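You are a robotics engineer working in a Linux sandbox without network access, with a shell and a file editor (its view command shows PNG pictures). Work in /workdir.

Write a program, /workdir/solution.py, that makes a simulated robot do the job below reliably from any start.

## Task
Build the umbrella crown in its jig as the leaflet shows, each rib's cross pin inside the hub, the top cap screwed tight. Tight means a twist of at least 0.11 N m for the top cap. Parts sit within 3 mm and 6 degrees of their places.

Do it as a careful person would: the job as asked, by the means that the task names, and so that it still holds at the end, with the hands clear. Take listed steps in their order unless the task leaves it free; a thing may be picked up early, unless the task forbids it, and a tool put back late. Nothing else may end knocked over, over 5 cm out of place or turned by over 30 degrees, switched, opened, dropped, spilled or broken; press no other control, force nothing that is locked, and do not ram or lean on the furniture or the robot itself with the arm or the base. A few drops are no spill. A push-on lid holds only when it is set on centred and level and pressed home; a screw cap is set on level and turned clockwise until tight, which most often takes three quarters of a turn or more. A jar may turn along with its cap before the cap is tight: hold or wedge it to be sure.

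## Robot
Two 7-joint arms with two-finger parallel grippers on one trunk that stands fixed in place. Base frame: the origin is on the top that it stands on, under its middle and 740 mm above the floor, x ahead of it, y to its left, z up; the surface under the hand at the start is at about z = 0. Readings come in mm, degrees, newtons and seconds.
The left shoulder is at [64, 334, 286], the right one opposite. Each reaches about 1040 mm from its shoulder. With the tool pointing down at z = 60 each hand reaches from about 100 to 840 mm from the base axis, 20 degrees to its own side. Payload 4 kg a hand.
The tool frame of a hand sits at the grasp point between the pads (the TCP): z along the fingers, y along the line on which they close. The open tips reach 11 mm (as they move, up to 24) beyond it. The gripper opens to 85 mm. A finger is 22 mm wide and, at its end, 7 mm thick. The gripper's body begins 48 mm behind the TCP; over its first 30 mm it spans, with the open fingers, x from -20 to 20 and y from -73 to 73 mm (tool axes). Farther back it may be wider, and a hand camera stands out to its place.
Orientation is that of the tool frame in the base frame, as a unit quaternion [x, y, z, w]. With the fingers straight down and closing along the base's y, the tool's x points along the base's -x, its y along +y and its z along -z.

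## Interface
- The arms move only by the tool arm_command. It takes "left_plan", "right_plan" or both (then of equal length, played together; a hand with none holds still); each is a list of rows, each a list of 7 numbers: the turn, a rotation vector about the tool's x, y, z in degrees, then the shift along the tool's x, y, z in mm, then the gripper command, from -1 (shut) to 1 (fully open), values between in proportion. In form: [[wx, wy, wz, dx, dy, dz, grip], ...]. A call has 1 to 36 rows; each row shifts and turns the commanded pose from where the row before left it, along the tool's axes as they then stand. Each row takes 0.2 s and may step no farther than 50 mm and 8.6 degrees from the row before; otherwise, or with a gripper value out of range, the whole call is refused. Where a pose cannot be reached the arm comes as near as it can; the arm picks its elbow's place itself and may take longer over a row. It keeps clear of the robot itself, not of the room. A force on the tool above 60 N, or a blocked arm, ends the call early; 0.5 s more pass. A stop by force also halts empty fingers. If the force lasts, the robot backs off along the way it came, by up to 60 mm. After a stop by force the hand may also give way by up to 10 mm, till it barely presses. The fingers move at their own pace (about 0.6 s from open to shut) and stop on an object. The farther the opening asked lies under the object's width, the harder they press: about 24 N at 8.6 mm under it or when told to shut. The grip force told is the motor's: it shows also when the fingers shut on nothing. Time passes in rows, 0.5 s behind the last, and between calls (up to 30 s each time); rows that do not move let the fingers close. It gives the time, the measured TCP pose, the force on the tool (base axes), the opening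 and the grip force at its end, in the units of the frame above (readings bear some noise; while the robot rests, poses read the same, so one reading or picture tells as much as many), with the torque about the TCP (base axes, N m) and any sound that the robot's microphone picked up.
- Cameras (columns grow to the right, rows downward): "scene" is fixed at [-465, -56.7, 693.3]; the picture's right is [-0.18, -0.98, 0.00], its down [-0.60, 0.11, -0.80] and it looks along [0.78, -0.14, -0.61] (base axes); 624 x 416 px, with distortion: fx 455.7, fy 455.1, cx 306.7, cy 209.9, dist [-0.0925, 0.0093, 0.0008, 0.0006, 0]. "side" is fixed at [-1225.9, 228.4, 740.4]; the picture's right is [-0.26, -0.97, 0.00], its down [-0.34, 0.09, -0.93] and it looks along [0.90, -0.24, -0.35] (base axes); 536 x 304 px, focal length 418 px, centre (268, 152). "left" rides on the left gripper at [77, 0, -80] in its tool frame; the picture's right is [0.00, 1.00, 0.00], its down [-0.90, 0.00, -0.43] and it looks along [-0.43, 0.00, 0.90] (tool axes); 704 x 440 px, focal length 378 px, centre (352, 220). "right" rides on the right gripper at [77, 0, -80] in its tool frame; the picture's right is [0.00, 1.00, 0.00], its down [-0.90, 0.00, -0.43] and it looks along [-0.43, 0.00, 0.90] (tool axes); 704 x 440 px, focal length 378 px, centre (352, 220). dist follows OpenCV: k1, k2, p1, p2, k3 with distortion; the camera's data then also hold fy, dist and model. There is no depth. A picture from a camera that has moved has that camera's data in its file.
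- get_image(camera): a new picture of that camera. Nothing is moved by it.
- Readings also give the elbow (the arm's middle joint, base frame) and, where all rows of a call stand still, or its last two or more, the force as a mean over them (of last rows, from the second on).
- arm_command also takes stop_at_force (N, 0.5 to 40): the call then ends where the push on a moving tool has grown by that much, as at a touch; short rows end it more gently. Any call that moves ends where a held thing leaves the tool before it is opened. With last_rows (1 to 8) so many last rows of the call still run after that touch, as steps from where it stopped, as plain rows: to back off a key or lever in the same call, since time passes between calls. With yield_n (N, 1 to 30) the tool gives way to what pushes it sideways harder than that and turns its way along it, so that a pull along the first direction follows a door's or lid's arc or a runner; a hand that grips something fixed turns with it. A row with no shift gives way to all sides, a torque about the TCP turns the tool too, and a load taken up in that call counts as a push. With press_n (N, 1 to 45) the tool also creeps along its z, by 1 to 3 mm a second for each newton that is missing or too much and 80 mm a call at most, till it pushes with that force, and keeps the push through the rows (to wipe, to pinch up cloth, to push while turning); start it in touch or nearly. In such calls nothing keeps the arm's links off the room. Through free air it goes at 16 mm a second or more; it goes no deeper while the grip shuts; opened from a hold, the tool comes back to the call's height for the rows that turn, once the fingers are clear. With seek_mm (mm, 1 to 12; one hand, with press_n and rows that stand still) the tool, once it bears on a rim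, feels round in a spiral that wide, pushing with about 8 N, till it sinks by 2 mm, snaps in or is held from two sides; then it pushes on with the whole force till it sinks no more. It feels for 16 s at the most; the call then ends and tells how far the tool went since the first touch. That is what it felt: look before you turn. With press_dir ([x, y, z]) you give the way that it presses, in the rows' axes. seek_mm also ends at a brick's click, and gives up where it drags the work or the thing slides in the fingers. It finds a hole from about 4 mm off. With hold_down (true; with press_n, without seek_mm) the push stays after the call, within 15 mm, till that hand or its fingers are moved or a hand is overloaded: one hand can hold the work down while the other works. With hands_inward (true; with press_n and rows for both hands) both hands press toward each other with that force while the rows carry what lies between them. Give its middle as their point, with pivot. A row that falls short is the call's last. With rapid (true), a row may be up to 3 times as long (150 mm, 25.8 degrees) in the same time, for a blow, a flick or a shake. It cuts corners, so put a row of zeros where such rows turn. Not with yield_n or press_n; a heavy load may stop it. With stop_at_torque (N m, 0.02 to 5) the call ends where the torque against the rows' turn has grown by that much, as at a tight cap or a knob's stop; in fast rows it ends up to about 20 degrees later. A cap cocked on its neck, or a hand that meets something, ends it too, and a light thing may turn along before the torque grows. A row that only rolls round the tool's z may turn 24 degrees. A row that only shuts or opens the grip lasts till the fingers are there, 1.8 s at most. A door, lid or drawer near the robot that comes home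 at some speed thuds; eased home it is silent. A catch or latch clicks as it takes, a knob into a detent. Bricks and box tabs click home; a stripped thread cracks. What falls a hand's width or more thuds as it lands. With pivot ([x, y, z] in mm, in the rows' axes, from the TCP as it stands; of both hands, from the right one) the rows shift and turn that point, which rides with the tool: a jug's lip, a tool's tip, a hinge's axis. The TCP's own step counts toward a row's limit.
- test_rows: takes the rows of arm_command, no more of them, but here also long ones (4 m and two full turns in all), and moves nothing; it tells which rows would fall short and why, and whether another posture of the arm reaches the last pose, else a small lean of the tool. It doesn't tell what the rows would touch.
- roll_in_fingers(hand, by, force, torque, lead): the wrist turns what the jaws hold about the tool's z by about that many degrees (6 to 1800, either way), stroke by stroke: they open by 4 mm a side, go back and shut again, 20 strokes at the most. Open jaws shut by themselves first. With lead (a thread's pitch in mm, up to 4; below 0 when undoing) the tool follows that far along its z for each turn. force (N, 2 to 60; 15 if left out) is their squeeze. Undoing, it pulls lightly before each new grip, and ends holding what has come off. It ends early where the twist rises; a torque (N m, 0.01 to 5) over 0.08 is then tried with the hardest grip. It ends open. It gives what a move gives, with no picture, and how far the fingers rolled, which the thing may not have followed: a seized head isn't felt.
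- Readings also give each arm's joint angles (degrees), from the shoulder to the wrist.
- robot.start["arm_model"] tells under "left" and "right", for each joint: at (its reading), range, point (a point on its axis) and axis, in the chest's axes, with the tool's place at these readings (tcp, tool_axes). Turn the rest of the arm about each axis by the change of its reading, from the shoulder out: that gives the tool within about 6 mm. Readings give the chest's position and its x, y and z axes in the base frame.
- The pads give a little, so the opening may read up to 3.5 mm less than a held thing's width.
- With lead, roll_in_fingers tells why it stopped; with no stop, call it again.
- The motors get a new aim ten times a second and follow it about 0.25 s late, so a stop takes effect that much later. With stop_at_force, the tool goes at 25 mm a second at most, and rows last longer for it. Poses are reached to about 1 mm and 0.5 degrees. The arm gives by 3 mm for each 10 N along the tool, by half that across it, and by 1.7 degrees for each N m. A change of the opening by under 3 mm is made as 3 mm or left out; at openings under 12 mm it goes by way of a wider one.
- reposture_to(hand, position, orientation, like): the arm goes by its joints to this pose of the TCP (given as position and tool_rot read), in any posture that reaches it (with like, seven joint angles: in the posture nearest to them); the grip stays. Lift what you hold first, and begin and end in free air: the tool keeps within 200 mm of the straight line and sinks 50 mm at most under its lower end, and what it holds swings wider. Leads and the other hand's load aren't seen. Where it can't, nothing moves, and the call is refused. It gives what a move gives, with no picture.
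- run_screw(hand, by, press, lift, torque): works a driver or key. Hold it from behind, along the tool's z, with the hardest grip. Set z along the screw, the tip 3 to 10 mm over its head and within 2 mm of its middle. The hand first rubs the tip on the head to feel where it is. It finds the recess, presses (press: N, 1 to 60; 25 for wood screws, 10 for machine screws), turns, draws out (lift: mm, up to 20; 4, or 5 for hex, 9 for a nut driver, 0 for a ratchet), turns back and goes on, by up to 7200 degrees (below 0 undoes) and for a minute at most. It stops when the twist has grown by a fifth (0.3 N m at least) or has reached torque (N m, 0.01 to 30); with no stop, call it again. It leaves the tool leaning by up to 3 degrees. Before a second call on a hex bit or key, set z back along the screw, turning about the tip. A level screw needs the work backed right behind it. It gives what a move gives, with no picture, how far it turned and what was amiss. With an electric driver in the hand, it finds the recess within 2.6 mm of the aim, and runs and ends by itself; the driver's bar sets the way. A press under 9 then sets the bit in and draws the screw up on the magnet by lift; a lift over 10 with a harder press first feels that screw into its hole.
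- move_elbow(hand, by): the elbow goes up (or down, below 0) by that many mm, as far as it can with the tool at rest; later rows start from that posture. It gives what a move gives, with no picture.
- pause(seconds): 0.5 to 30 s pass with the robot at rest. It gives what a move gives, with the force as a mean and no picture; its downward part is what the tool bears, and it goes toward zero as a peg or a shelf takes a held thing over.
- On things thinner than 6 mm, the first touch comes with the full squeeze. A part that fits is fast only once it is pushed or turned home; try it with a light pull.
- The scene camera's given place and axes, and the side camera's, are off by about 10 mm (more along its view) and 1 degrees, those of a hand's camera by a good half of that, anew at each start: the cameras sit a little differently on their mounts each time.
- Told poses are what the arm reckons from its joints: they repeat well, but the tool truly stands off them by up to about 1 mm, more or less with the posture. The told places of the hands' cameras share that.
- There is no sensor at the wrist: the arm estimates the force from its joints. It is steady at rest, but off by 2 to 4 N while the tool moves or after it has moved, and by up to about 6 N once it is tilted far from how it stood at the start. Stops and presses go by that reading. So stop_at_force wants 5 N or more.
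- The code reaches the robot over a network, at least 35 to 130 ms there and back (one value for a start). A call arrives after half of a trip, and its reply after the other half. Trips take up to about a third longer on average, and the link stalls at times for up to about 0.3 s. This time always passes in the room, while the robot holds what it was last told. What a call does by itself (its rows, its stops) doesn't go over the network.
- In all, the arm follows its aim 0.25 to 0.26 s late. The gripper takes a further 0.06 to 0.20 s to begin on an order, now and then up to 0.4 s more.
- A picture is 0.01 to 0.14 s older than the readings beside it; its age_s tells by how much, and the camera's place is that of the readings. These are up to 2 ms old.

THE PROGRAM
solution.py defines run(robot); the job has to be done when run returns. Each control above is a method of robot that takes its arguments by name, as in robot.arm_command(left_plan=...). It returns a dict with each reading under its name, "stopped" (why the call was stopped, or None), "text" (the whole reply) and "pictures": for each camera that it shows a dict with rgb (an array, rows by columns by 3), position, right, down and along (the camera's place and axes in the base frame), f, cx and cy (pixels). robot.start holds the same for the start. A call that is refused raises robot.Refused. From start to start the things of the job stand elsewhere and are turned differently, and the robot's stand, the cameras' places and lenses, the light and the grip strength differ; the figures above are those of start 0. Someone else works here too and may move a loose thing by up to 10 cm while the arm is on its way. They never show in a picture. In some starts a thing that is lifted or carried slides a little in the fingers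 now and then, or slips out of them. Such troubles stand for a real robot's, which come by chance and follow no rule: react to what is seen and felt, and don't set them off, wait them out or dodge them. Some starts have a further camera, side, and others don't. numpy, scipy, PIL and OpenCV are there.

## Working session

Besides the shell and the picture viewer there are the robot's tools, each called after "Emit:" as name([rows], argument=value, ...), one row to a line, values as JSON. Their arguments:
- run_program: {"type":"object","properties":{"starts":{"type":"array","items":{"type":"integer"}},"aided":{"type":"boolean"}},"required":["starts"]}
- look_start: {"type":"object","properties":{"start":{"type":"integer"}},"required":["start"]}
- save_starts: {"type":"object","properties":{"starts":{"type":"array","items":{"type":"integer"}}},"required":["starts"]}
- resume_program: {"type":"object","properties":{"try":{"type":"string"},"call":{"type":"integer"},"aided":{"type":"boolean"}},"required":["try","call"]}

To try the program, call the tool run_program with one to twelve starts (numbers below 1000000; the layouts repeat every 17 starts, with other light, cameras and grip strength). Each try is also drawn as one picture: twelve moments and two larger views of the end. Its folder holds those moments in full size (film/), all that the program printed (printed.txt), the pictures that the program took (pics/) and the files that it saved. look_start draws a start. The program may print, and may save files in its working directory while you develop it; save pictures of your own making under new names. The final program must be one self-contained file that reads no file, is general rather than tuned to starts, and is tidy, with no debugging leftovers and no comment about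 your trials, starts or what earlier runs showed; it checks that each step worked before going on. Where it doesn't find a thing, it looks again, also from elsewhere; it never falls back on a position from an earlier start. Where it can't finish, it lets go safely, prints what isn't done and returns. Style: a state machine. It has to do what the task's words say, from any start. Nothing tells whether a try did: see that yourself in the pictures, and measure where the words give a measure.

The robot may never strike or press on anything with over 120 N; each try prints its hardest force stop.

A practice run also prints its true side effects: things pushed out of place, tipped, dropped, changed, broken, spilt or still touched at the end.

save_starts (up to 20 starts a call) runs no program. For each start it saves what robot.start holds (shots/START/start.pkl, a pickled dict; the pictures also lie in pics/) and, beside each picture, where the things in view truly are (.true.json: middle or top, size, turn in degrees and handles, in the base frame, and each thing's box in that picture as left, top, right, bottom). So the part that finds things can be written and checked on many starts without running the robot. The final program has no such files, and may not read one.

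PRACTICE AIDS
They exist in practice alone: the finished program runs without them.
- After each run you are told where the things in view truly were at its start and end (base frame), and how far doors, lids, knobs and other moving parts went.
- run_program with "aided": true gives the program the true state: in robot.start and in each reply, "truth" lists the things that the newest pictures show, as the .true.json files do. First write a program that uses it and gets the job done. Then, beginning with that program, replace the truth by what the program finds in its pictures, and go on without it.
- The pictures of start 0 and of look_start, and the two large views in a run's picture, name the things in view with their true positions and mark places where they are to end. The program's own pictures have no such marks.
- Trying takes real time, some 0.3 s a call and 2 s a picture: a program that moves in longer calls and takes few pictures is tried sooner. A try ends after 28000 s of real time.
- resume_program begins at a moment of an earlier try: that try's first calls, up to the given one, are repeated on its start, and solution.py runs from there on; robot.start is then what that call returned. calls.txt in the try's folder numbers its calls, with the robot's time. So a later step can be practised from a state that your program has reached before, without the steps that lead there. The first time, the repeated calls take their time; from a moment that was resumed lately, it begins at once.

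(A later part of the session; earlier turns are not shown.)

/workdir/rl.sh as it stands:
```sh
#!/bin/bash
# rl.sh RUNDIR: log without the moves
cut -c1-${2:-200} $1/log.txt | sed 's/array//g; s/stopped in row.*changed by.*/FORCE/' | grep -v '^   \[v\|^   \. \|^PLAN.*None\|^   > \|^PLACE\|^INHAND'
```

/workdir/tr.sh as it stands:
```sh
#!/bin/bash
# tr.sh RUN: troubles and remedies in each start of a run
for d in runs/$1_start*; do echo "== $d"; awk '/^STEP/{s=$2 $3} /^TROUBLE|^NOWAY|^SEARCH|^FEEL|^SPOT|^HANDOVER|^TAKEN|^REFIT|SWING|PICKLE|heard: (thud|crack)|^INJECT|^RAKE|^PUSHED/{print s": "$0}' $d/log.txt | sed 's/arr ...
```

```bash
cd /workdir; ./rl.sh runs/051_start408 220 | uniq -c | sed -n 9,80p; ./tr.sh 051 150 | uniq | grep -v "^runner0: SEARCH" | sed -n '/start409/,$p'
```

```text
      1 GRIP 8.8 [ 0.09  0.09 -0.4 ]
      1 SEAT shaft [-0.24 -0.56  0.1 ] FORCE
      1 CHECK shaft [-0.34  0.03  0.  ] 0.3 0.75 357
      1 STEP runner 0
      1 SEARCH [ 336.14 -152.15    0.  ] [([335.9, -152.1, 32.3], 0, 0.42, 0.0), ([335.1, -256.2, 9.4], 83, 0.15, 0.12), ([252.7, -125.7, 21.4], 83, 0.14, 0.1)] 4
      9 WAY None
      1 TROUBLE there is no free way for the hand
      1 STEP runner 0
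      9 WAY None
      1 TROUBLE there is no free way for the hand
      1 STEP runner 0
      9 WAY None
      1 TROUBLE there is no free way for the hand
      1 STEP runner 0
      9 WAY None
      1 TROUBLE there is no free way for the hand
      1 STEP runner 0
      9 WAY None
      1 TROUBLE there is no free way for the hand
      1 STEP runner 0
      1 SEARCH [286.14 217.85   0.  ] [([372.3, 364.3, 34.3], 54, 0.41, 0.5), ([399.1, 364.1, 10.9], 66, 0.34, 0.56), ([436.8, 323.7, 16.1], 55, 0.26, 0.6), ([420.9, 352.2, 9.4], 83, 0.09, 0.54)] 4
      1 SEARCH [381.56 373.37   0.  ] [([531.8, 224.1, 26.6], 60, 0.34, 0.54), ([249.5, 519.7, 9.4], 83, 0.34, 0.53), ([528.3, 243.2, 9.4], 83, 0.24, 0.56), ([536.7, 519.1, 32.0], 0, 0.18, 0.44)] 3
      1 SEARCH [36.14 87.85  0.  ] [] 4
      9 WAY None
      1 TROUBLE there is no free way for the hand
      1 STEP runner 0
      9 WAY None
      1 TROUBLE there is no free way for the hand
      1 STEP runner 0
      9 WAY None
      1 TROUBLE there is no free way for the hand
      1 STEP runner 0
      9 WAY None
      1 TROUBLE there is no free way for the hand
      1 STEP runner 0
      9 WAY None
      1 TROUBLE there is no free way for the hand
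      1 STEP runner 0
      9 WAY None
      1 TROUBLE there is no free way for the hand
      1 STEP runner 0
      1 SEARCH [116.14 187.85   0.  ] [([261.7, 83.2, 0.0], 0, 0.3, 0.51)] 4
      9 WAY None
      1 TROUBLE there is no free way for the hand
      1 STEP runner 0
      9 WAY None
      1 TROUBLE there is no free way for the hand
      1 STEP runner 0
      9 WAY None
      1 TROUBLE there is no free way for the hand
      1 STEP runner 0
      9 WAY None
      1 TROUBLE there is no free way for the hand
      1 STEP runner 0
      1 SEARCH [276.14 337.85   0.  ] [([441.8, 358.4, 36.2], 62, 0.32, 0.55), ([410.7, 359.1, 9.4], 83, 0.23, 0.57), ([275.6, 482.6, 27.0], 70, 0.24, 0.56), ([429.8, 490.6, 32.0], 0, 0.03, 0.59)] 4
      9 WAY None
      1 TROUBLE there is no free way for the hand
      1 STEP runner 0
      9 WAY None
      1 TROUBLE there is no free way for the hand
      1 STEP runner 0
      9 WAY None
      1 TROUBLE there is no free way for the hand
      1 STEP runner 0
      9 WAY None
      1 TROUBLE there is no free way for the hand
      1 STEP runner 0
      9 WAY None
      1 TROUBLE there is no free way for the hand
      1 STEP runner 0
      9 WAY None
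      1 TROUBLE there is no free way for the hand
== runs/051_start409
runner0: SPOT (([332.45, 366.3 ,  47.6 ]), 12, ([-12.,  19.,   0., 122.,  -5.,  51., -15.]), 0)
spring0: FEEL centre 1 [ 0.14 -0.78 34.7 ] None
spring0: FEEL seek 2 [-0.22 -0.05 -0.6 ] None
hub0: SPOT (([152.1 , -56.64,  33.9 ]), 12, ([ 59.,  14.,   0., 134., -23.,  31.,  96.]), 0)
== runs/051_start410
== runs/051_start411
runner0: SPOT (([342.18, 305.79,  47.5 ]), 12, ([  1.,  20.,   0., 120.,  -4.,  52., -13.]), 0)
== runs/051_start412
washer0: SPOT (([298.91, 452.24,  26.7 ]), 12, ([-34.,  21.,   0., 125.,  -8.,  45., -20.]), 0)
washer0: TROUBLE the washer is not where it was seen
washer0: SEARCH [300.42 454.72  -0.  ] [([298.8, 525.9, 0.0], 0, 0.86, 0.86)] 4
washer0: SEARCH [298.81 525.87   0.  ] [([298.9, 525.7, 0.0], 0, 0.78, 0.87)] 4
cap0: SPOT (([360.53, 362.13,  29.6 ]), 12, ([   6.,   18.,    0.,  129.,   20.,   36., -113.]), 0)
cap0:    . l t685.2 aim [349.65 268.58 165.6 ] y-75 t0 err [ 2.35  9.42 -0.3 ] F[-0.4  3.4 -1.5] g0.0 q[  11   10    1  125    0   44 -117] stopped (l
cap0:    SWING FAILED [349.65 268.58 165.6 ] [  12.   10.    0.  125.   -0.   44. -117.] stopped (left hand): the held thing left the tool; the comman
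cap0: TROUBLE the left arm stopped: stopped (left hand): the held thing left the tool; the commanded pose is now the measured one
cap0: SEARCH [352.57 278.85   0.  ] [([335.6, 255.6, 21.0], 2, 0.8, 0.88)] 4
cap0: HANDOVER [360.47 383.26 170.61] [-51.  60.   0. 101. -40.  99.  -7.] [360.36 346.23 171.76] [ 45.  57.   0. 110.  46. -76.  87.]
cap0: TAKEN 27.9 [ 1.4 -2.4  1.6]
cap0: SPOT (([210.53, 245.27,  27.28]), 0, ([75., 48.,  0., 68., -0., 63., 15.]), 8)
== runs/051_start413
runner0: SPOT (([331.48, 362.75,  47.8 ]), 12, ([   6.,   14.,    0.,  129.,   17.,   42., -124.]), 1)
rib0: TROUBLE the left arm stopped: stopped in row 3 (left hand): the held thing left the tool; the commanded pose is now the measured one
rib0: SEARCH [ 133.69 -104.81    0.  ] [([131.4, -106.9, 11.9], 0, 0.83, 0.77)] 4
plate0: SPOT (([331.96, 365.53,  31.6 ]), 24, ([-10.,  29.,   0., 113.,  -2.,  62.,  -3.]), 0)
plate0: FEEL centre 1 [-0.29 -0.07  3.2 ] None
plate0: FEEL seek 2 [0.16 1.17 2.5 ] None
plate0: FEEL seek 4 [0.35 1.5  4.21] None
plate0: TROUBLE the left hand has lost its part
washer0: SPOT (([328.06, 375.59,  26.4 ]), 44, ([-50.,  33.,   0., 128., -43.,  56., -18.]), 0)
== runs/051_start414
hub0: TROUBLE the hub is not where it was seen
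hub0: SEARCH [417.58 524.27   0.  ] [([388.6, 569.1, 0.0], 0, 0.66, 0.94)] 4
washer0: SPOT (([362.09, 395.88,  26.9 ]), 24, ([-13.,  33.,   0., 106.,  -1.,  65.,  -1.]), 0)
== runs/051_start415
runner0: SPOT (([334.23, 396.11,  48.4 ]), 24, ([-10.,  28.,   0., 111.,   4.,  65.,   7.]), 0)
hub0: FEEL centre 1 [-0.17 -0.05 31.6 ] None
plate0: SPOT (([393.79, 252.14,  31.1 ]), 36, ([-11.,  36.,   0., 108., -29.,  65., -29.]), 0)
washer0: SPOT (([150.67, -28.19,  27.4 ]), 30, ([78., 43.,  0., 89.,  3., 78.,  5.]), 0)
washer0: FEEL centre 1 [ 0.36 -0.04 13.6 ] None
cap0: SPOT (([148.11, -25.16,  29.8 ]), 12, ([  85.,   26.,    0.,  114.,   15.,   46., -126.]), 1)
== runs/051_start416
runner0: SPOT (([399.69, 372.59,  47.9 ]), 36, ([-34.,  32.,   0., 112., -34.,  62., -33.]), 1)
spring0: SPOT (([160.13, -30.18,  33.6 ]), 24, ([77., 39.,  0., 93.,  3., 72.,  6.]), 0)
== runs/051_start417
runner0: SPOT (([373.13, 276.1 ,  48.8 ]), 24, ([  3.,  31.,   0., 105.,  -8.,  67., -13.]), 0)
plate0: SPOT (([459.44, 216.67,  31.2 ]), 24, ([ -2.,  27.,   0., 119., -42.,  36., 111.]), 1)
plate0: TROUBLE the plate is not where it was seen
plate0: SEARCH [460.39 215.02   0.  ] [([430.8, 290.3, 0.0], 0, 0.75, 0.92)] 4
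plate0: SEARCH [430.84 290.25   0.  ] [([431.1, 289.8, 0.0], 0, 0.79, 0.93)] 4
cap0: SPOT (([372.7 , 274.43,  30.3 ]), 24, ([ 11.,  33.,   0., 105.,   2.,  66.,   3.]), 0)
== runs/051_start418
runner0: REFIT [ 0.65  0.05 -9.49] [ 0.   -0.19 -0.  ] 0.7086791816187519
runner0: SPOT (([339.21, 274.29,  36.1 ]), 0, ([ 11.,  14.,   0., 131.,   0.,  35., -71.]), 0)
spring0: SPOT (([343.98, 282.15,  32.7 ]), 36, ([-16.,  33.,   0., 116., -27.,  62., -24.]), 0)
rib0: TROUBLE the left arm stopped: stopped in row 3 (left hand): the held thing left the tool; the commanded pose is now the measured one
rib0: SEARCH [330.57 -71.21   0.  ] [([327.9, -71.8, 11.9], 0, 0.81, 0.79), ([327.9, -71.8, 11.9], 0, 0.81, 0.79), ([268.8, -207.6, 13.9], 1, 0.81, 0.
plate0: SPOT (([343.36, 281.04,  30.7 ]), 36, ([-16.,  33.,   0., 116., -27.,  62., -24.]), 0)
washer0: FEEL centre 1 [-0.1   0.83 13.6 ] None
== runs/051_start420
runner0:    . l t173.8 aim [283.78 263.54 184.1 ] y-180 t0 err [ 0.32 -2.54 -1.6 ] F[-0.3 -1.1  0.5] g0.0 q[ 19   0   2 133   0  47 -16] stopped (left
runner0:    SWING FAILED [283.78 263.54 184.1 ] [ 16.   0.   0. 132.   0.  47. -16.] stopped (left hand): the held thing left the tool; the commanded 
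runner0: TROUBLE the left arm stopped: stopped (left hand): the held thing left the tool; the commanded pose is now the measured one
rib1: TROUBLE the right arm stopped: stopped in row 3 (right hand): the held thing left the tool; the commanded pose is now the measured one
rib1: SEARCH [ 250.01 -171.47    0.  ] [([257.9, -149.2, 11.9], 0, 0.83, 0.83), ([257.9, -149.2, 11.9], 0, 0.83, 0.83), ([257.9, -149.2, 11.9], 0, 0.8
rib1: TROUBLE the fingers missed the rib
rib1: SEARCH [ 258.42 -149.67    0.  ] [([256.7, -152.7, 11.9], 0, 0.86, 0.52), ([256.8, -152.8, 10.7], 0, 0.81, 0.51), ([261.5, -154.5, 11.9], 0, 0.7
rib1: TROUBLE the fingers missed the rib
rib1: SEARCH [ 259.62 -143.72    0.  ] [([258.9, -150.9, 11.9], 0, 0.84, 0.52), ([258.9, -150.9, 11.9], 0, 0.84, 0.52), ([259.4, -140.9, 15.2], 90, 0.
rib1: TROUBLE the fingers missed the rib
rib1: SEARCH [ 259.39 -140.95    0.  ] [([258.4, -154.7, 15.2], 90, 0.61, 0.82), ([258.4, -154.7, 15.2], 90, 0.61, 0.82), ([258.4, -154.7, 15.2], 90, 
rib1: HANDOVER [350.12 -68.52 183.47] [  8.  20.   0. 132. -71.  48.  51.] [396.18 -40.93 184.64] [  17.   19.    0.  118.  -64.   49. -146.]
rib1: TAKEN 3.7 [-1.  -0.8 -0.5]
rib1: SPOT (([387.2 , -60.23,  23.19]), 0, ([  50.,   38.,    0.,   90.,    0.,   52., -110.]), 1)
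rib1:    . l t811.9 aim [387.18 -61.95 163.8 ] y-90 t0 err [ 7.52 12.75 -2.5 ] F[-1.1  0.3  0.1] g0.0 q[49 34  1 87 -1 59 18] stopped (left hand): the
rib1:    SWING FAILED [387.18 -61.95 163.8 ] [  50.   35.    0.   86.   -0.   59. -140.] stopped (left hand): the held thing left the tool; the comman
rib1: TROUBLE the left arm stopped: stopped (left hand): the held thing left the tool; the commanded pose is now the measured one
rib1: SEARCH [399.4  -60.44   0.  ] [([396.0, -59.4, 1.9], 0, 0.91, 0.85), ([265.8, -133.4, 33.0], 89, 0.43, 0.59), ([269.3, -138.3, 29.2], 32, 0.42, 
rib1: FEEL centre 1 [-0.15  0.59  2.49] None
rib1: FEEL seek 2 [-0.05 -1.5   0.24] None
rib3: TROUBLE the left arm stopped: stopped in row 3 (left hand): the held thing left the tool; the commanded pose is now the measured one
rib3: SEARCH [ 230.15 -228.71    0.  ] [([226.0, -230.3, 11.9], 0, 0.79, 0.79), ([259.1, -140.6, 15.2], 90, 0.52, 0.8), ([259.3, -140.2, 13.9], 90, 0.
rib5: SEARCH [330.19 104.95   0.  ] [([285.1, 168.4, 61.9], 72, 0.27, 0.23), ([343.0, 95.9, 67.8], 90, 0.19, 0.25), ([326.7, 86.7, 67.8], 90, 0.29, 0.
rib5: SEARCH [450.19 -55.05   0.  ] [([333.3, -135.7, 64.4], 58, 0.32, 0.38), ([356.4, 84.8, 83.0], 59, 0.23, 0.37), ([355.7, 86.3, 67.8], 90, 0.17, 0
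rib5: SEARCH [130.19  94.95   0.  ] [([-1.0, -65.4, 55.8], 90, 0.29, 0.37)] 4
rib5: SEARCH [420.19 294.95   0.  ] [([378.0, 157.6, 127.0], 24, 0.37, 0.23), ([348.9, 204.9, 67.8], 90, 0.2, 0.25), ([353.5, 120.6, 67.8], 90, 0.17, 
rib5: SEARCH [210.19 284.95   0.  ] [([243.1, 175.8, 104.5], 90, 0.26, 0.35), ([259.0, 157.0, 67.8], 90, 0.23, 0.29), ([343.0, 172.5, 94.9], 89, 0.42,
rib5: SEARCH [ 170.19 -105.05    0.  ] [([259.1, -140.7, 15.2], 90, 0.57, 0.85), ([259.1, -140.7, 15.2], 90, 0.57, 0.85)] 4
rib5: SEARCH [ 258.16 -143.55    0.  ] [([259.1, -140.7, 15.2], 90, 0.53, 0.87), ([259.1, -140.8, 15.2], 90, 0.53, 0.87), ([259.1, -140.7, 15.2], 90, 
rib5: HANDOVER [350.   -22.77 182.27] [ 22.  31.   0. 111. -56.  58.  43.] [395.02 -73.09 184.46] [  3.   5.   0. 139. -76.  40.  36.]
rib5: TAKEN 3.7 [ 1.4 -3.   0.3]
rib5: SPOT (([400.66, -49.01,  23.71]), 0, ([ 39.,  31.,   0., 104.,   0.,  45.,  -9.]), 1)
```

```bash
cd /workdir && grep -v "^WAY None" runs/051_start408/log.txt | cut -c1-200 | sed -n 1,125p
```

```text
   > survey call 0
   . r t1.2 aim [ 505.7 -496.1  400. ] y0 t0 err [-0.8  0.   0.2] F[-0.6 -1.8 -2.7] g85.1 q[   9   27   54   62  -22  100 -142]  
   . l t2.5 aim [540.2 -58.6 400. ] y0 t0 err [ -0.9   0.8 -25.2] F[ 3.1 -0.4 -1.5] g85.1 q[ 39  54  -1   7   1 118 141]  
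   . r t5.8 aim [ 505.7 -496.1  400. ] y25 t0 err [-0.2 -0.2  0. ] F[ 0.5 -0.3 -1.7] g85.1 q[ -22   23   -2   61    0   97 -135]  
   . r t6.8 aim [ 505.7 -496.1  400. ] y25 t0 err [-0.2 -0.1 -0.3] F[ 0.4 -0.3 -1.8] g85.1 q[ -22   23   -1   61    0   96 -135]  
   [v000] right [ 505.5 -496.2  399.7]
   . r t12.2 aim [ 505.7 -496.1  400. ] y115 t0 err [ 0.   0.  -0.2] F[-0.9 -1.5 -1. ] g85.1 q[-22  23  -2  60   1  97 -45]  
   . r t13.2 aim [ 505.7 -496.1  400. ] y115 t0 err [ 0.   0.1 -0.1] F[-0.9 -1.4 -1.1] g85.1 q[-22  23  -2  60   1  97 -45]  
   [v001] right [ 505.7 -496.   399.9]
   . r t18.6 aim [ 505.7 -496.1  400. ] y-155 t0 err [-0.5 -0.2 -0.4] F[ 0.9  0.3 -0.7] g85.1 q[-22  23  -2  61   1  96  45]  
   . r t19.6 aim [ 505.7 -496.1  400. ] y-155 t0 err [-0.5 -0.1 -0.4] F[ 0.9  0.3 -0.8] g85.1 q[-22  23  -2  61   1  96  44]  
   [v002] right [ 505.2 -496.2  399.6]
   . r t25.0 aim [ 505.7 -496.1  400. ] y-65 t0 err [-0.2 -0.5 -0.3] F[ 1.2 -2.1 -1.5] g85.1 q[-22  23  -1  61   0  96 135]  
   . r t26.0 aim [ 505.7 -496.1  400. ] y-65 t0 err [-0.2 -0.4 -0.2] F[ 1.2 -2.1 -1.6] g85.1 q[-22  23  -1  61   0  96 135]  
   [v003] right [ 505.5 -496.5  399.8]
   . r t29.2 aim [ 359.62 -440.25  790.57] y-110 t47 err [ 0.58 -0.15 -0.47] F[ 1.8 -1.1 -0.8] g85.1 q[-17  -2   3  22   0 113  90]  
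   . r t30.2 aim [ 359.62 -440.25  790.57] y-110 t47 err [ 0.08  0.05 -0.37] F[ 1.3 -1.9 -1.7] g85.1 q[-17  -2   3  22   0 113  90]  
TROUBLE a place is out of reach
   > recover call 16
   > survey call 16
   . r t33.5 aim [ 359.62 -440.25  400.  ] y-110 t47 err [-0.52  0.05 -0.2 ] F[ 0.8 -3.2  0.4] g85.1 q[-20 -32   0 128   1  37  90]  
   . l t34.4 aim [539.3 -57.8 400. ] y0 t0 err [ -0.8   0.9 -21.6] F[ 0.8 -0.5 -1.9] g85.1 q[ 39  53  -1  10   1 117 141]  
   . l t49.0 aim [493.5   21.04 378.4 ] y-80 t0 err [-0.2   0.06  0.2 ] F[ 1.2 -2.7 -0.2] g85.1 q[  36   32    2   50   -1   98 -134]  
   . l t50.0 aim [493.5   21.04 378.4 ] y-80 t0 err [-0.2   0.06  0.1 ] F[ 1.2 -2.7 -0.2] g85.1 q[  36   32    2   50   -1   98 -134]  
   [v004] left [493.3  21.1 378.5]
   . l t55.4 aim [493.5   21.04 378.4 ] y-170 t0 err [ 0.   -0.14 -0.2 ] F[ 2.7 -0.1 -0.2] g85.1 q[ 35  32  -1  50   1  98 -45]  
   . l t56.4 aim [493.5   21.04 378.4 ] y-170 t0 err [ 0.   -0.24 -0.2 ] F[ 2.8  0.  -0.2] g85.1 q[ 35  32  -1  50   1  98 -45]  
   [v005] left [493.5  20.8 378.2]
   . l t61.8 aim [493.5   21.04 378.4 ] y100 t0 err [-0.1  -0.24  0.3 ] F[ 1.8 -1.4 -0.8] g85.1 q[34 32 -3 50  2 98 44]  
   . l t62.8 aim [493.5   21.04 378.4 ] y100 t0 err [-0.1  -0.34  0.3 ] F[ 1.8 -1.3 -0.9] g85.1 q[34 32 -3 50  2 98 44]  
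   [v006] left [493.4  20.7 378.7]
   . l t68.2 aim [493.5   21.04 378.4 ] y10 t0 err [ 0.   -0.14  0.1 ] F[ 3.7 -1.2 -2. ] g85.1 q[ 35  32   0  50   0  98 135]  
   . l t69.2 aim [493.5   21.04 378.4 ] y10 t0 err [ 0.   -0.14  0.1 ] F[ 3.7 -1.1 -1.9] g85.1 q[ 35  32   0  50   0  98 135]  
   [v007] left [493.5  20.9 378.5]
   . l t82.3 aim [ 340. -150.  385.] y-150 t0 err [ 0.  -0.1 -0.3] F[ 2.4  1.  -0.2] g85.1 q[ 60  36   2  41  -1 103 -89]  
   . l t83.3 aim [ 340. -150.  385.] y-150 t0 err [ 0.  -0.1 -0.3] F[ 2.4  1.  -0.2] g85.1 q[ 60  36   2  41  -1 103 -89]  
   . l t85.5 aim [ 340. -150.  185.] y-150 t0 err [0.4 0.2 0.1] F[ 1.1 -1.2 -1.4] g85.1 q[ 60  39   0  73   0  68 -90]  
   [v008] left [ 340.4 -149.8  185.1]
   . l t95.5 aim [ 340. -150.  185.] y30 t0 err [0.2 0.  0. ] F[ 1.3 -1.8 -1. ] g85.1 q[61 39  2 73 -1 68 91]  
   . l t96.5 aim [ 340. -150.  185.] y30 t0 err [ 0.  -0.1 -0.2] F[ 1.3 -1.8 -1. ] g85.1 q[61 39  2 73 -1 68 91]  
   [v009] left [ 340.  -150.1  184.8]
   . l t98.0 aim [ 345.39 -198.95  185.  ] y30 t0 err [ 0.11  0.05 -0.2 ] F[ 0.7  0.8 -0.5] g85.1 q[62 45  1 61 -1 74 89]  
   [v010] left [ 345.5 -198.9  184.8]
   . l t99.7 aim [ 300.06 -121.2   185.  ] y30 t0 err [-0.26  0.6  -0.4 ] F[ 2.1 -1.1  0. ] g85.1 q[63 33  1 84 -1 63 88]  
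   [v011] left [ 299.8 -120.6  184.6]
CAL left [ 5.2   1.4  -0.25 -0.59 -0.29 -0.52] [ 336.14 -152.15    0.  ] 15.19172045177569 0.9591318524634812
SEEN (array([ 501.14, -132.15,    0.  ]), 42.0) {'stand': [([264.0, 82.0], 0.75)], 'shaft': [([264.0, 82.0], 0.75)], 'runner': [], 'spring': [([49.0, -170.0], 0.4), ([217.0, 78.0], 0.06)], 'hub': [([1
   > choose call 41
STEP shaft 0
PLAN True ('left', array([263.82,  81.77,  92.4 ]), 37, 0, 25, 0, array([ 50.,   7.,   0., 113.,  -0.,  60.,  92.]))
   > approach call 41
   . l t131.8 aim [263.82  81.77 238.  ] y37 t0 err [-0.12  0.73  0.1 ] F[ 3.1 -4.  -0.7] g85.1 q[ 52   6   2 113   0  60  92]  
   . l t133.2 aim [263.82  81.77 238.  ] y37 t0 err [-0.12  0.43  0.  ] F[ 3.1 -3.7 -0.8] g25.5 q[ 52   7   2 113   0  60  92]  
   [v012] left [263.7  82.2 238. ]
REFIND [([264.6, 80.9, 6.0], 97.6, 0.45)]
   > descend call 44
PLAN True ('left', array([264.64,  80.89,  92.4 ]), 38, 0, 25, 0, array([ 50.,   7.,   0., 113.,  -0.,  60.,  92.]))
   . l t135.8 aim [264.64  80.89 168.  ] y38 t0 err [-0.54 -0.09 -0.2 ] F[ 2.2 -0.2  0. ] g25.5 q[ 51  13   1 121   0  46  92]  
   [v013] left [264.1  80.8 167.8]
NEAR [-0.03 -0.17  0.  ] 0.1 0.88
   > grasp call 46
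   . l t136.9 aim [264.61  80.71 153.  ] y38 t0 err [-0.21 -0.21  0.  ] F[ 1.7 -1.6  0.7] g25.5 q[ 51  15   1 122   0  43  92]  
   . l t140.3 aim [264.61  80.71  92.4 ] y38 t0 err [ 0.09 -0.01 -0.3 ] F[ 2.2 -1.8 -1. ] g25.5 q[ 50  23   0 127   0  30  91]  
   . l t141.7 aim [264.61  80.71  92.4 ] y38 t0 err [ 0.09  0.09 -0.4 ] F[ 2.2 -1.8 -1. ] g8.8 q[ 50  23   0 127   0  30  91]  
GRIP 8.8 [ 0.09  0.09 -0.4 ]
   [v014] left [264.7  80.8  92. ]
   . l t143.0 aim [264.61  80.71 122.4 ] y38 t0 err [ 0.49  0.19 -0.4 ] F[ 2.1 -0.4 -2. ] g8.8 q[ 50  19  -1 125   1  37  91]  
   > route call 51
   > carry call 51
PLACE [ 336.25 -152.12   98.  ] 15 [ 55.  17.   0. 103.   0.  60. 110.] 1
   . l t144.0 aim [264.61  80.71 160.  ] y38 t0 err [-0.21 -0.51 -0.1 ] F[ 1.9 -1.  -1.3] g8.8 q[ 50  14  -1 121   1  44  91]  
   . l t145.7 aim [288.16   5.71 224.  ] y15 t0 err [-0.16  0.19 -0.3 ] F[ 2.4  1.4 -4.2] g8.8 q[ 54  17  -1 102   0  60 110]  
   . l t146.7 aim [288.16   5.71 224.  ] y15 t0 err [-0.16  0.39 -0.2 ] F[ 2.4  1.4 -4.1] g8.8 q[ 54  17  -1 103   0  60 110]  
   > seat call 54
   . l t148.5 aim [ 336.25 -152.12  224.  ] y15 t0 err [ 0.35 -0.18 -0.3 ] F[-0.2 -0.8 -1.1] g8.8 q[ 60  37  -1  69   0  74 104]  
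   . l t150.7 aim [ 336.25 -152.12  124.  ] y15 t0 err [ 0.65  0.12 -0.1 ] F[ 2.6 -1.1  0.2] g8.8 q[ 59  43  -2  78   2  59 104]  
   . l t153.1 aim [ 336.25 -152.12   88.  ] y15 t0 err [ 0.15 -0.48 10.1 ] F[ 1.9 -1.  -0.7] g8.8 q[ 60  45  -1  79   1  56 104] stopped in row 8 (left hand): the force on the tool changed by as much 
SEAT shaft [-0.24 -0.56  0.1 ] stopped in row 8 (left hand): the force on the tool changed by as much as was asked; the commanded pose now lies on the row's line, as far along as the tool got
   > release call 57
   . l t154.2 aim [ 336.25 -152.12   98.1 ] y15 t0 err [ 0.15 -0.38 -0.1 ] F[ 2.1 -1.6 -1.6] g20.0 q[ 60  45  -1  79   1  56 104]  
   . l t156.2 aim [ 336.25 -152.12  175.  ] y15 t0 err [ 0.35 -0.28  0.1 ] F[ 2.9  0.3 -0.9] g20.0 q[ 59  40  -2  74   1  66 104]  
   [v015] left [ 336.6 -152.4  175.1]
CHECK shaft [-0.34  0.03  0.  ] 0.3 0.75 357
   > advance call 60
   > begin call 60
   > choose call 60
STEP runner 0
   > search call 60
   . l t169.5 aim [ 328.27 -181.1   210.  ] y-105 t0 err [-0.17 -0.3   0.2 ] F[ 2.6  1.2 -1.4] g20.0 q[  63   41    2   65   -2   74 -136]  
   . l t171.2 aim [ 328.27 -181.1   210.  ] y-105 t0 err [-0.07  0.1   0.  ] F[ 1.9  1.6 -3.1] g85.1 q[  63   41    2   65   -2   74 -136]  
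   [v016] left [ 328.2 -181.   210. ]
   . l t176.6 aim [ 307.19 -144.28  210.  ] y165 t0 err [ 0.21 -0.12  0.3 ] F[ 1.4  0.  -1.6] g85.1 q[ 62  35  -1  76   1  69 -48]  
   . l t177.6 aim [ 307.19 -144.28  210.  ] y165 t0 err [ 0.21 -0.12  0.1 ] F[ 1.5 -0.1 -1.6] g85.1 q[ 62  35  -1  76   1  69 -48]  
   [v017] left [ 307.4 -144.4  210.1]
   . l t183.4 aim [ 344.01 -123.2   210.  ] y75 t0 err [0.59 0.8  0.2 ] F[ 2.2 -1.4 -2.2] g85.1 q[57 35 -2 76  1 69 47]  
   . l t184.4 aim [ 344.01 -123.2   210.  ] y75 t0 err [0.39 0.6  0.3 ] F[ 2.2 -1.4 -2.2] g85.1 q[57 35 -2 76  1 70 47]  
   [v018] left [ 344.4 -122.6  210.3]
   . l t189.8 aim [ 365.09 -160.02  210.  ] y-15 t0 err [-0.09 -0.18 -0.3 ] F[ 1.8 -0.2 -1.9] g85.1 q[ 56  41  -4  65   3  74 135]  
   . l t190.8 aim [ 365.09 -160.02  210.  ] y-15 t0 err [-0.19 -0.28 -0.2 ] F[ 1.8 -0.2 -1.8] g85.1 q[ 56  41  -4  65   3  74 135]  
   [v019] left [ 364.9 -160.3  209.8]
SEARCH [ 336.14 -152.15    0.  ] [([335.9, -152.1, 32.3], 0, 0.42, 0.0), ([335.1, -256.2, 9.4], 83, 0.15, 0.12), ([252.7, -125.7, 21.4], 83, 0.14, 0.1)] 4
   > search call 72
   . l t216.8 aim [307.52 128.03 790.67] y51 t47 err [-0.02  0.67  0.73] F[ 2.6  2.  -0.6] g85.1 q[ 42  -2   3  22   0 113  90]  
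   . l t217.8 aim [307.52 128.03 790.67] y51 t47 err [-0.12 -0.03  0.53] F[ 2.6  2.  -0.5] g85.1 q[ 42  -2   3  22   0 113  90]  
TROUBLE there is no free way for the hand
   > recover call 74
   . r t226.7 aim [ 359.62 -440.25  400.  ] y-110 t47 err [-0.62  0.15 -0.3 ] F[-0.9 -3.  -0.9] g85.1 q[-20 -32   0 128   1  37  89]  
   > choose call 75
STEP runner 0
   > search call 75
TROUBLE there is no free way for the hand
   > recover call 75
   . r t237.1 aim [ 359.62 -440.25  400.  ] y-110 t47 err [-0.62  0.15 -0.3 ] F[-1.  -3.  -0.9] g85.1 q[-20 -32   0 128   1  37  89]  
   > choose call 76
STEP runner 0
   > search call 76
TROUBLE there is no free way for the hand
   > recover call 76
   . r t248.2 aim [ 359.62 -440.25  400.  ] y-110 t47 err [-0.62  0.15 -0.3 ] F[-0.9 -3.  -0.9] g85.1 q[-20 -32   0 128   1  37  89]  
   > choose call 77
STEP runner 0
   > search call 77
TROUBLE there is no free way for the hand
   > recover call 77
   . r t259.8 aim [ 359.62 -440.25  400.  ] y-110 t47 err [-0.62  0.15 -0.3 ] F[-0.9 -3.1 -0.9] g85.1 q[-20 -32   0 128   1  37  89]  
```

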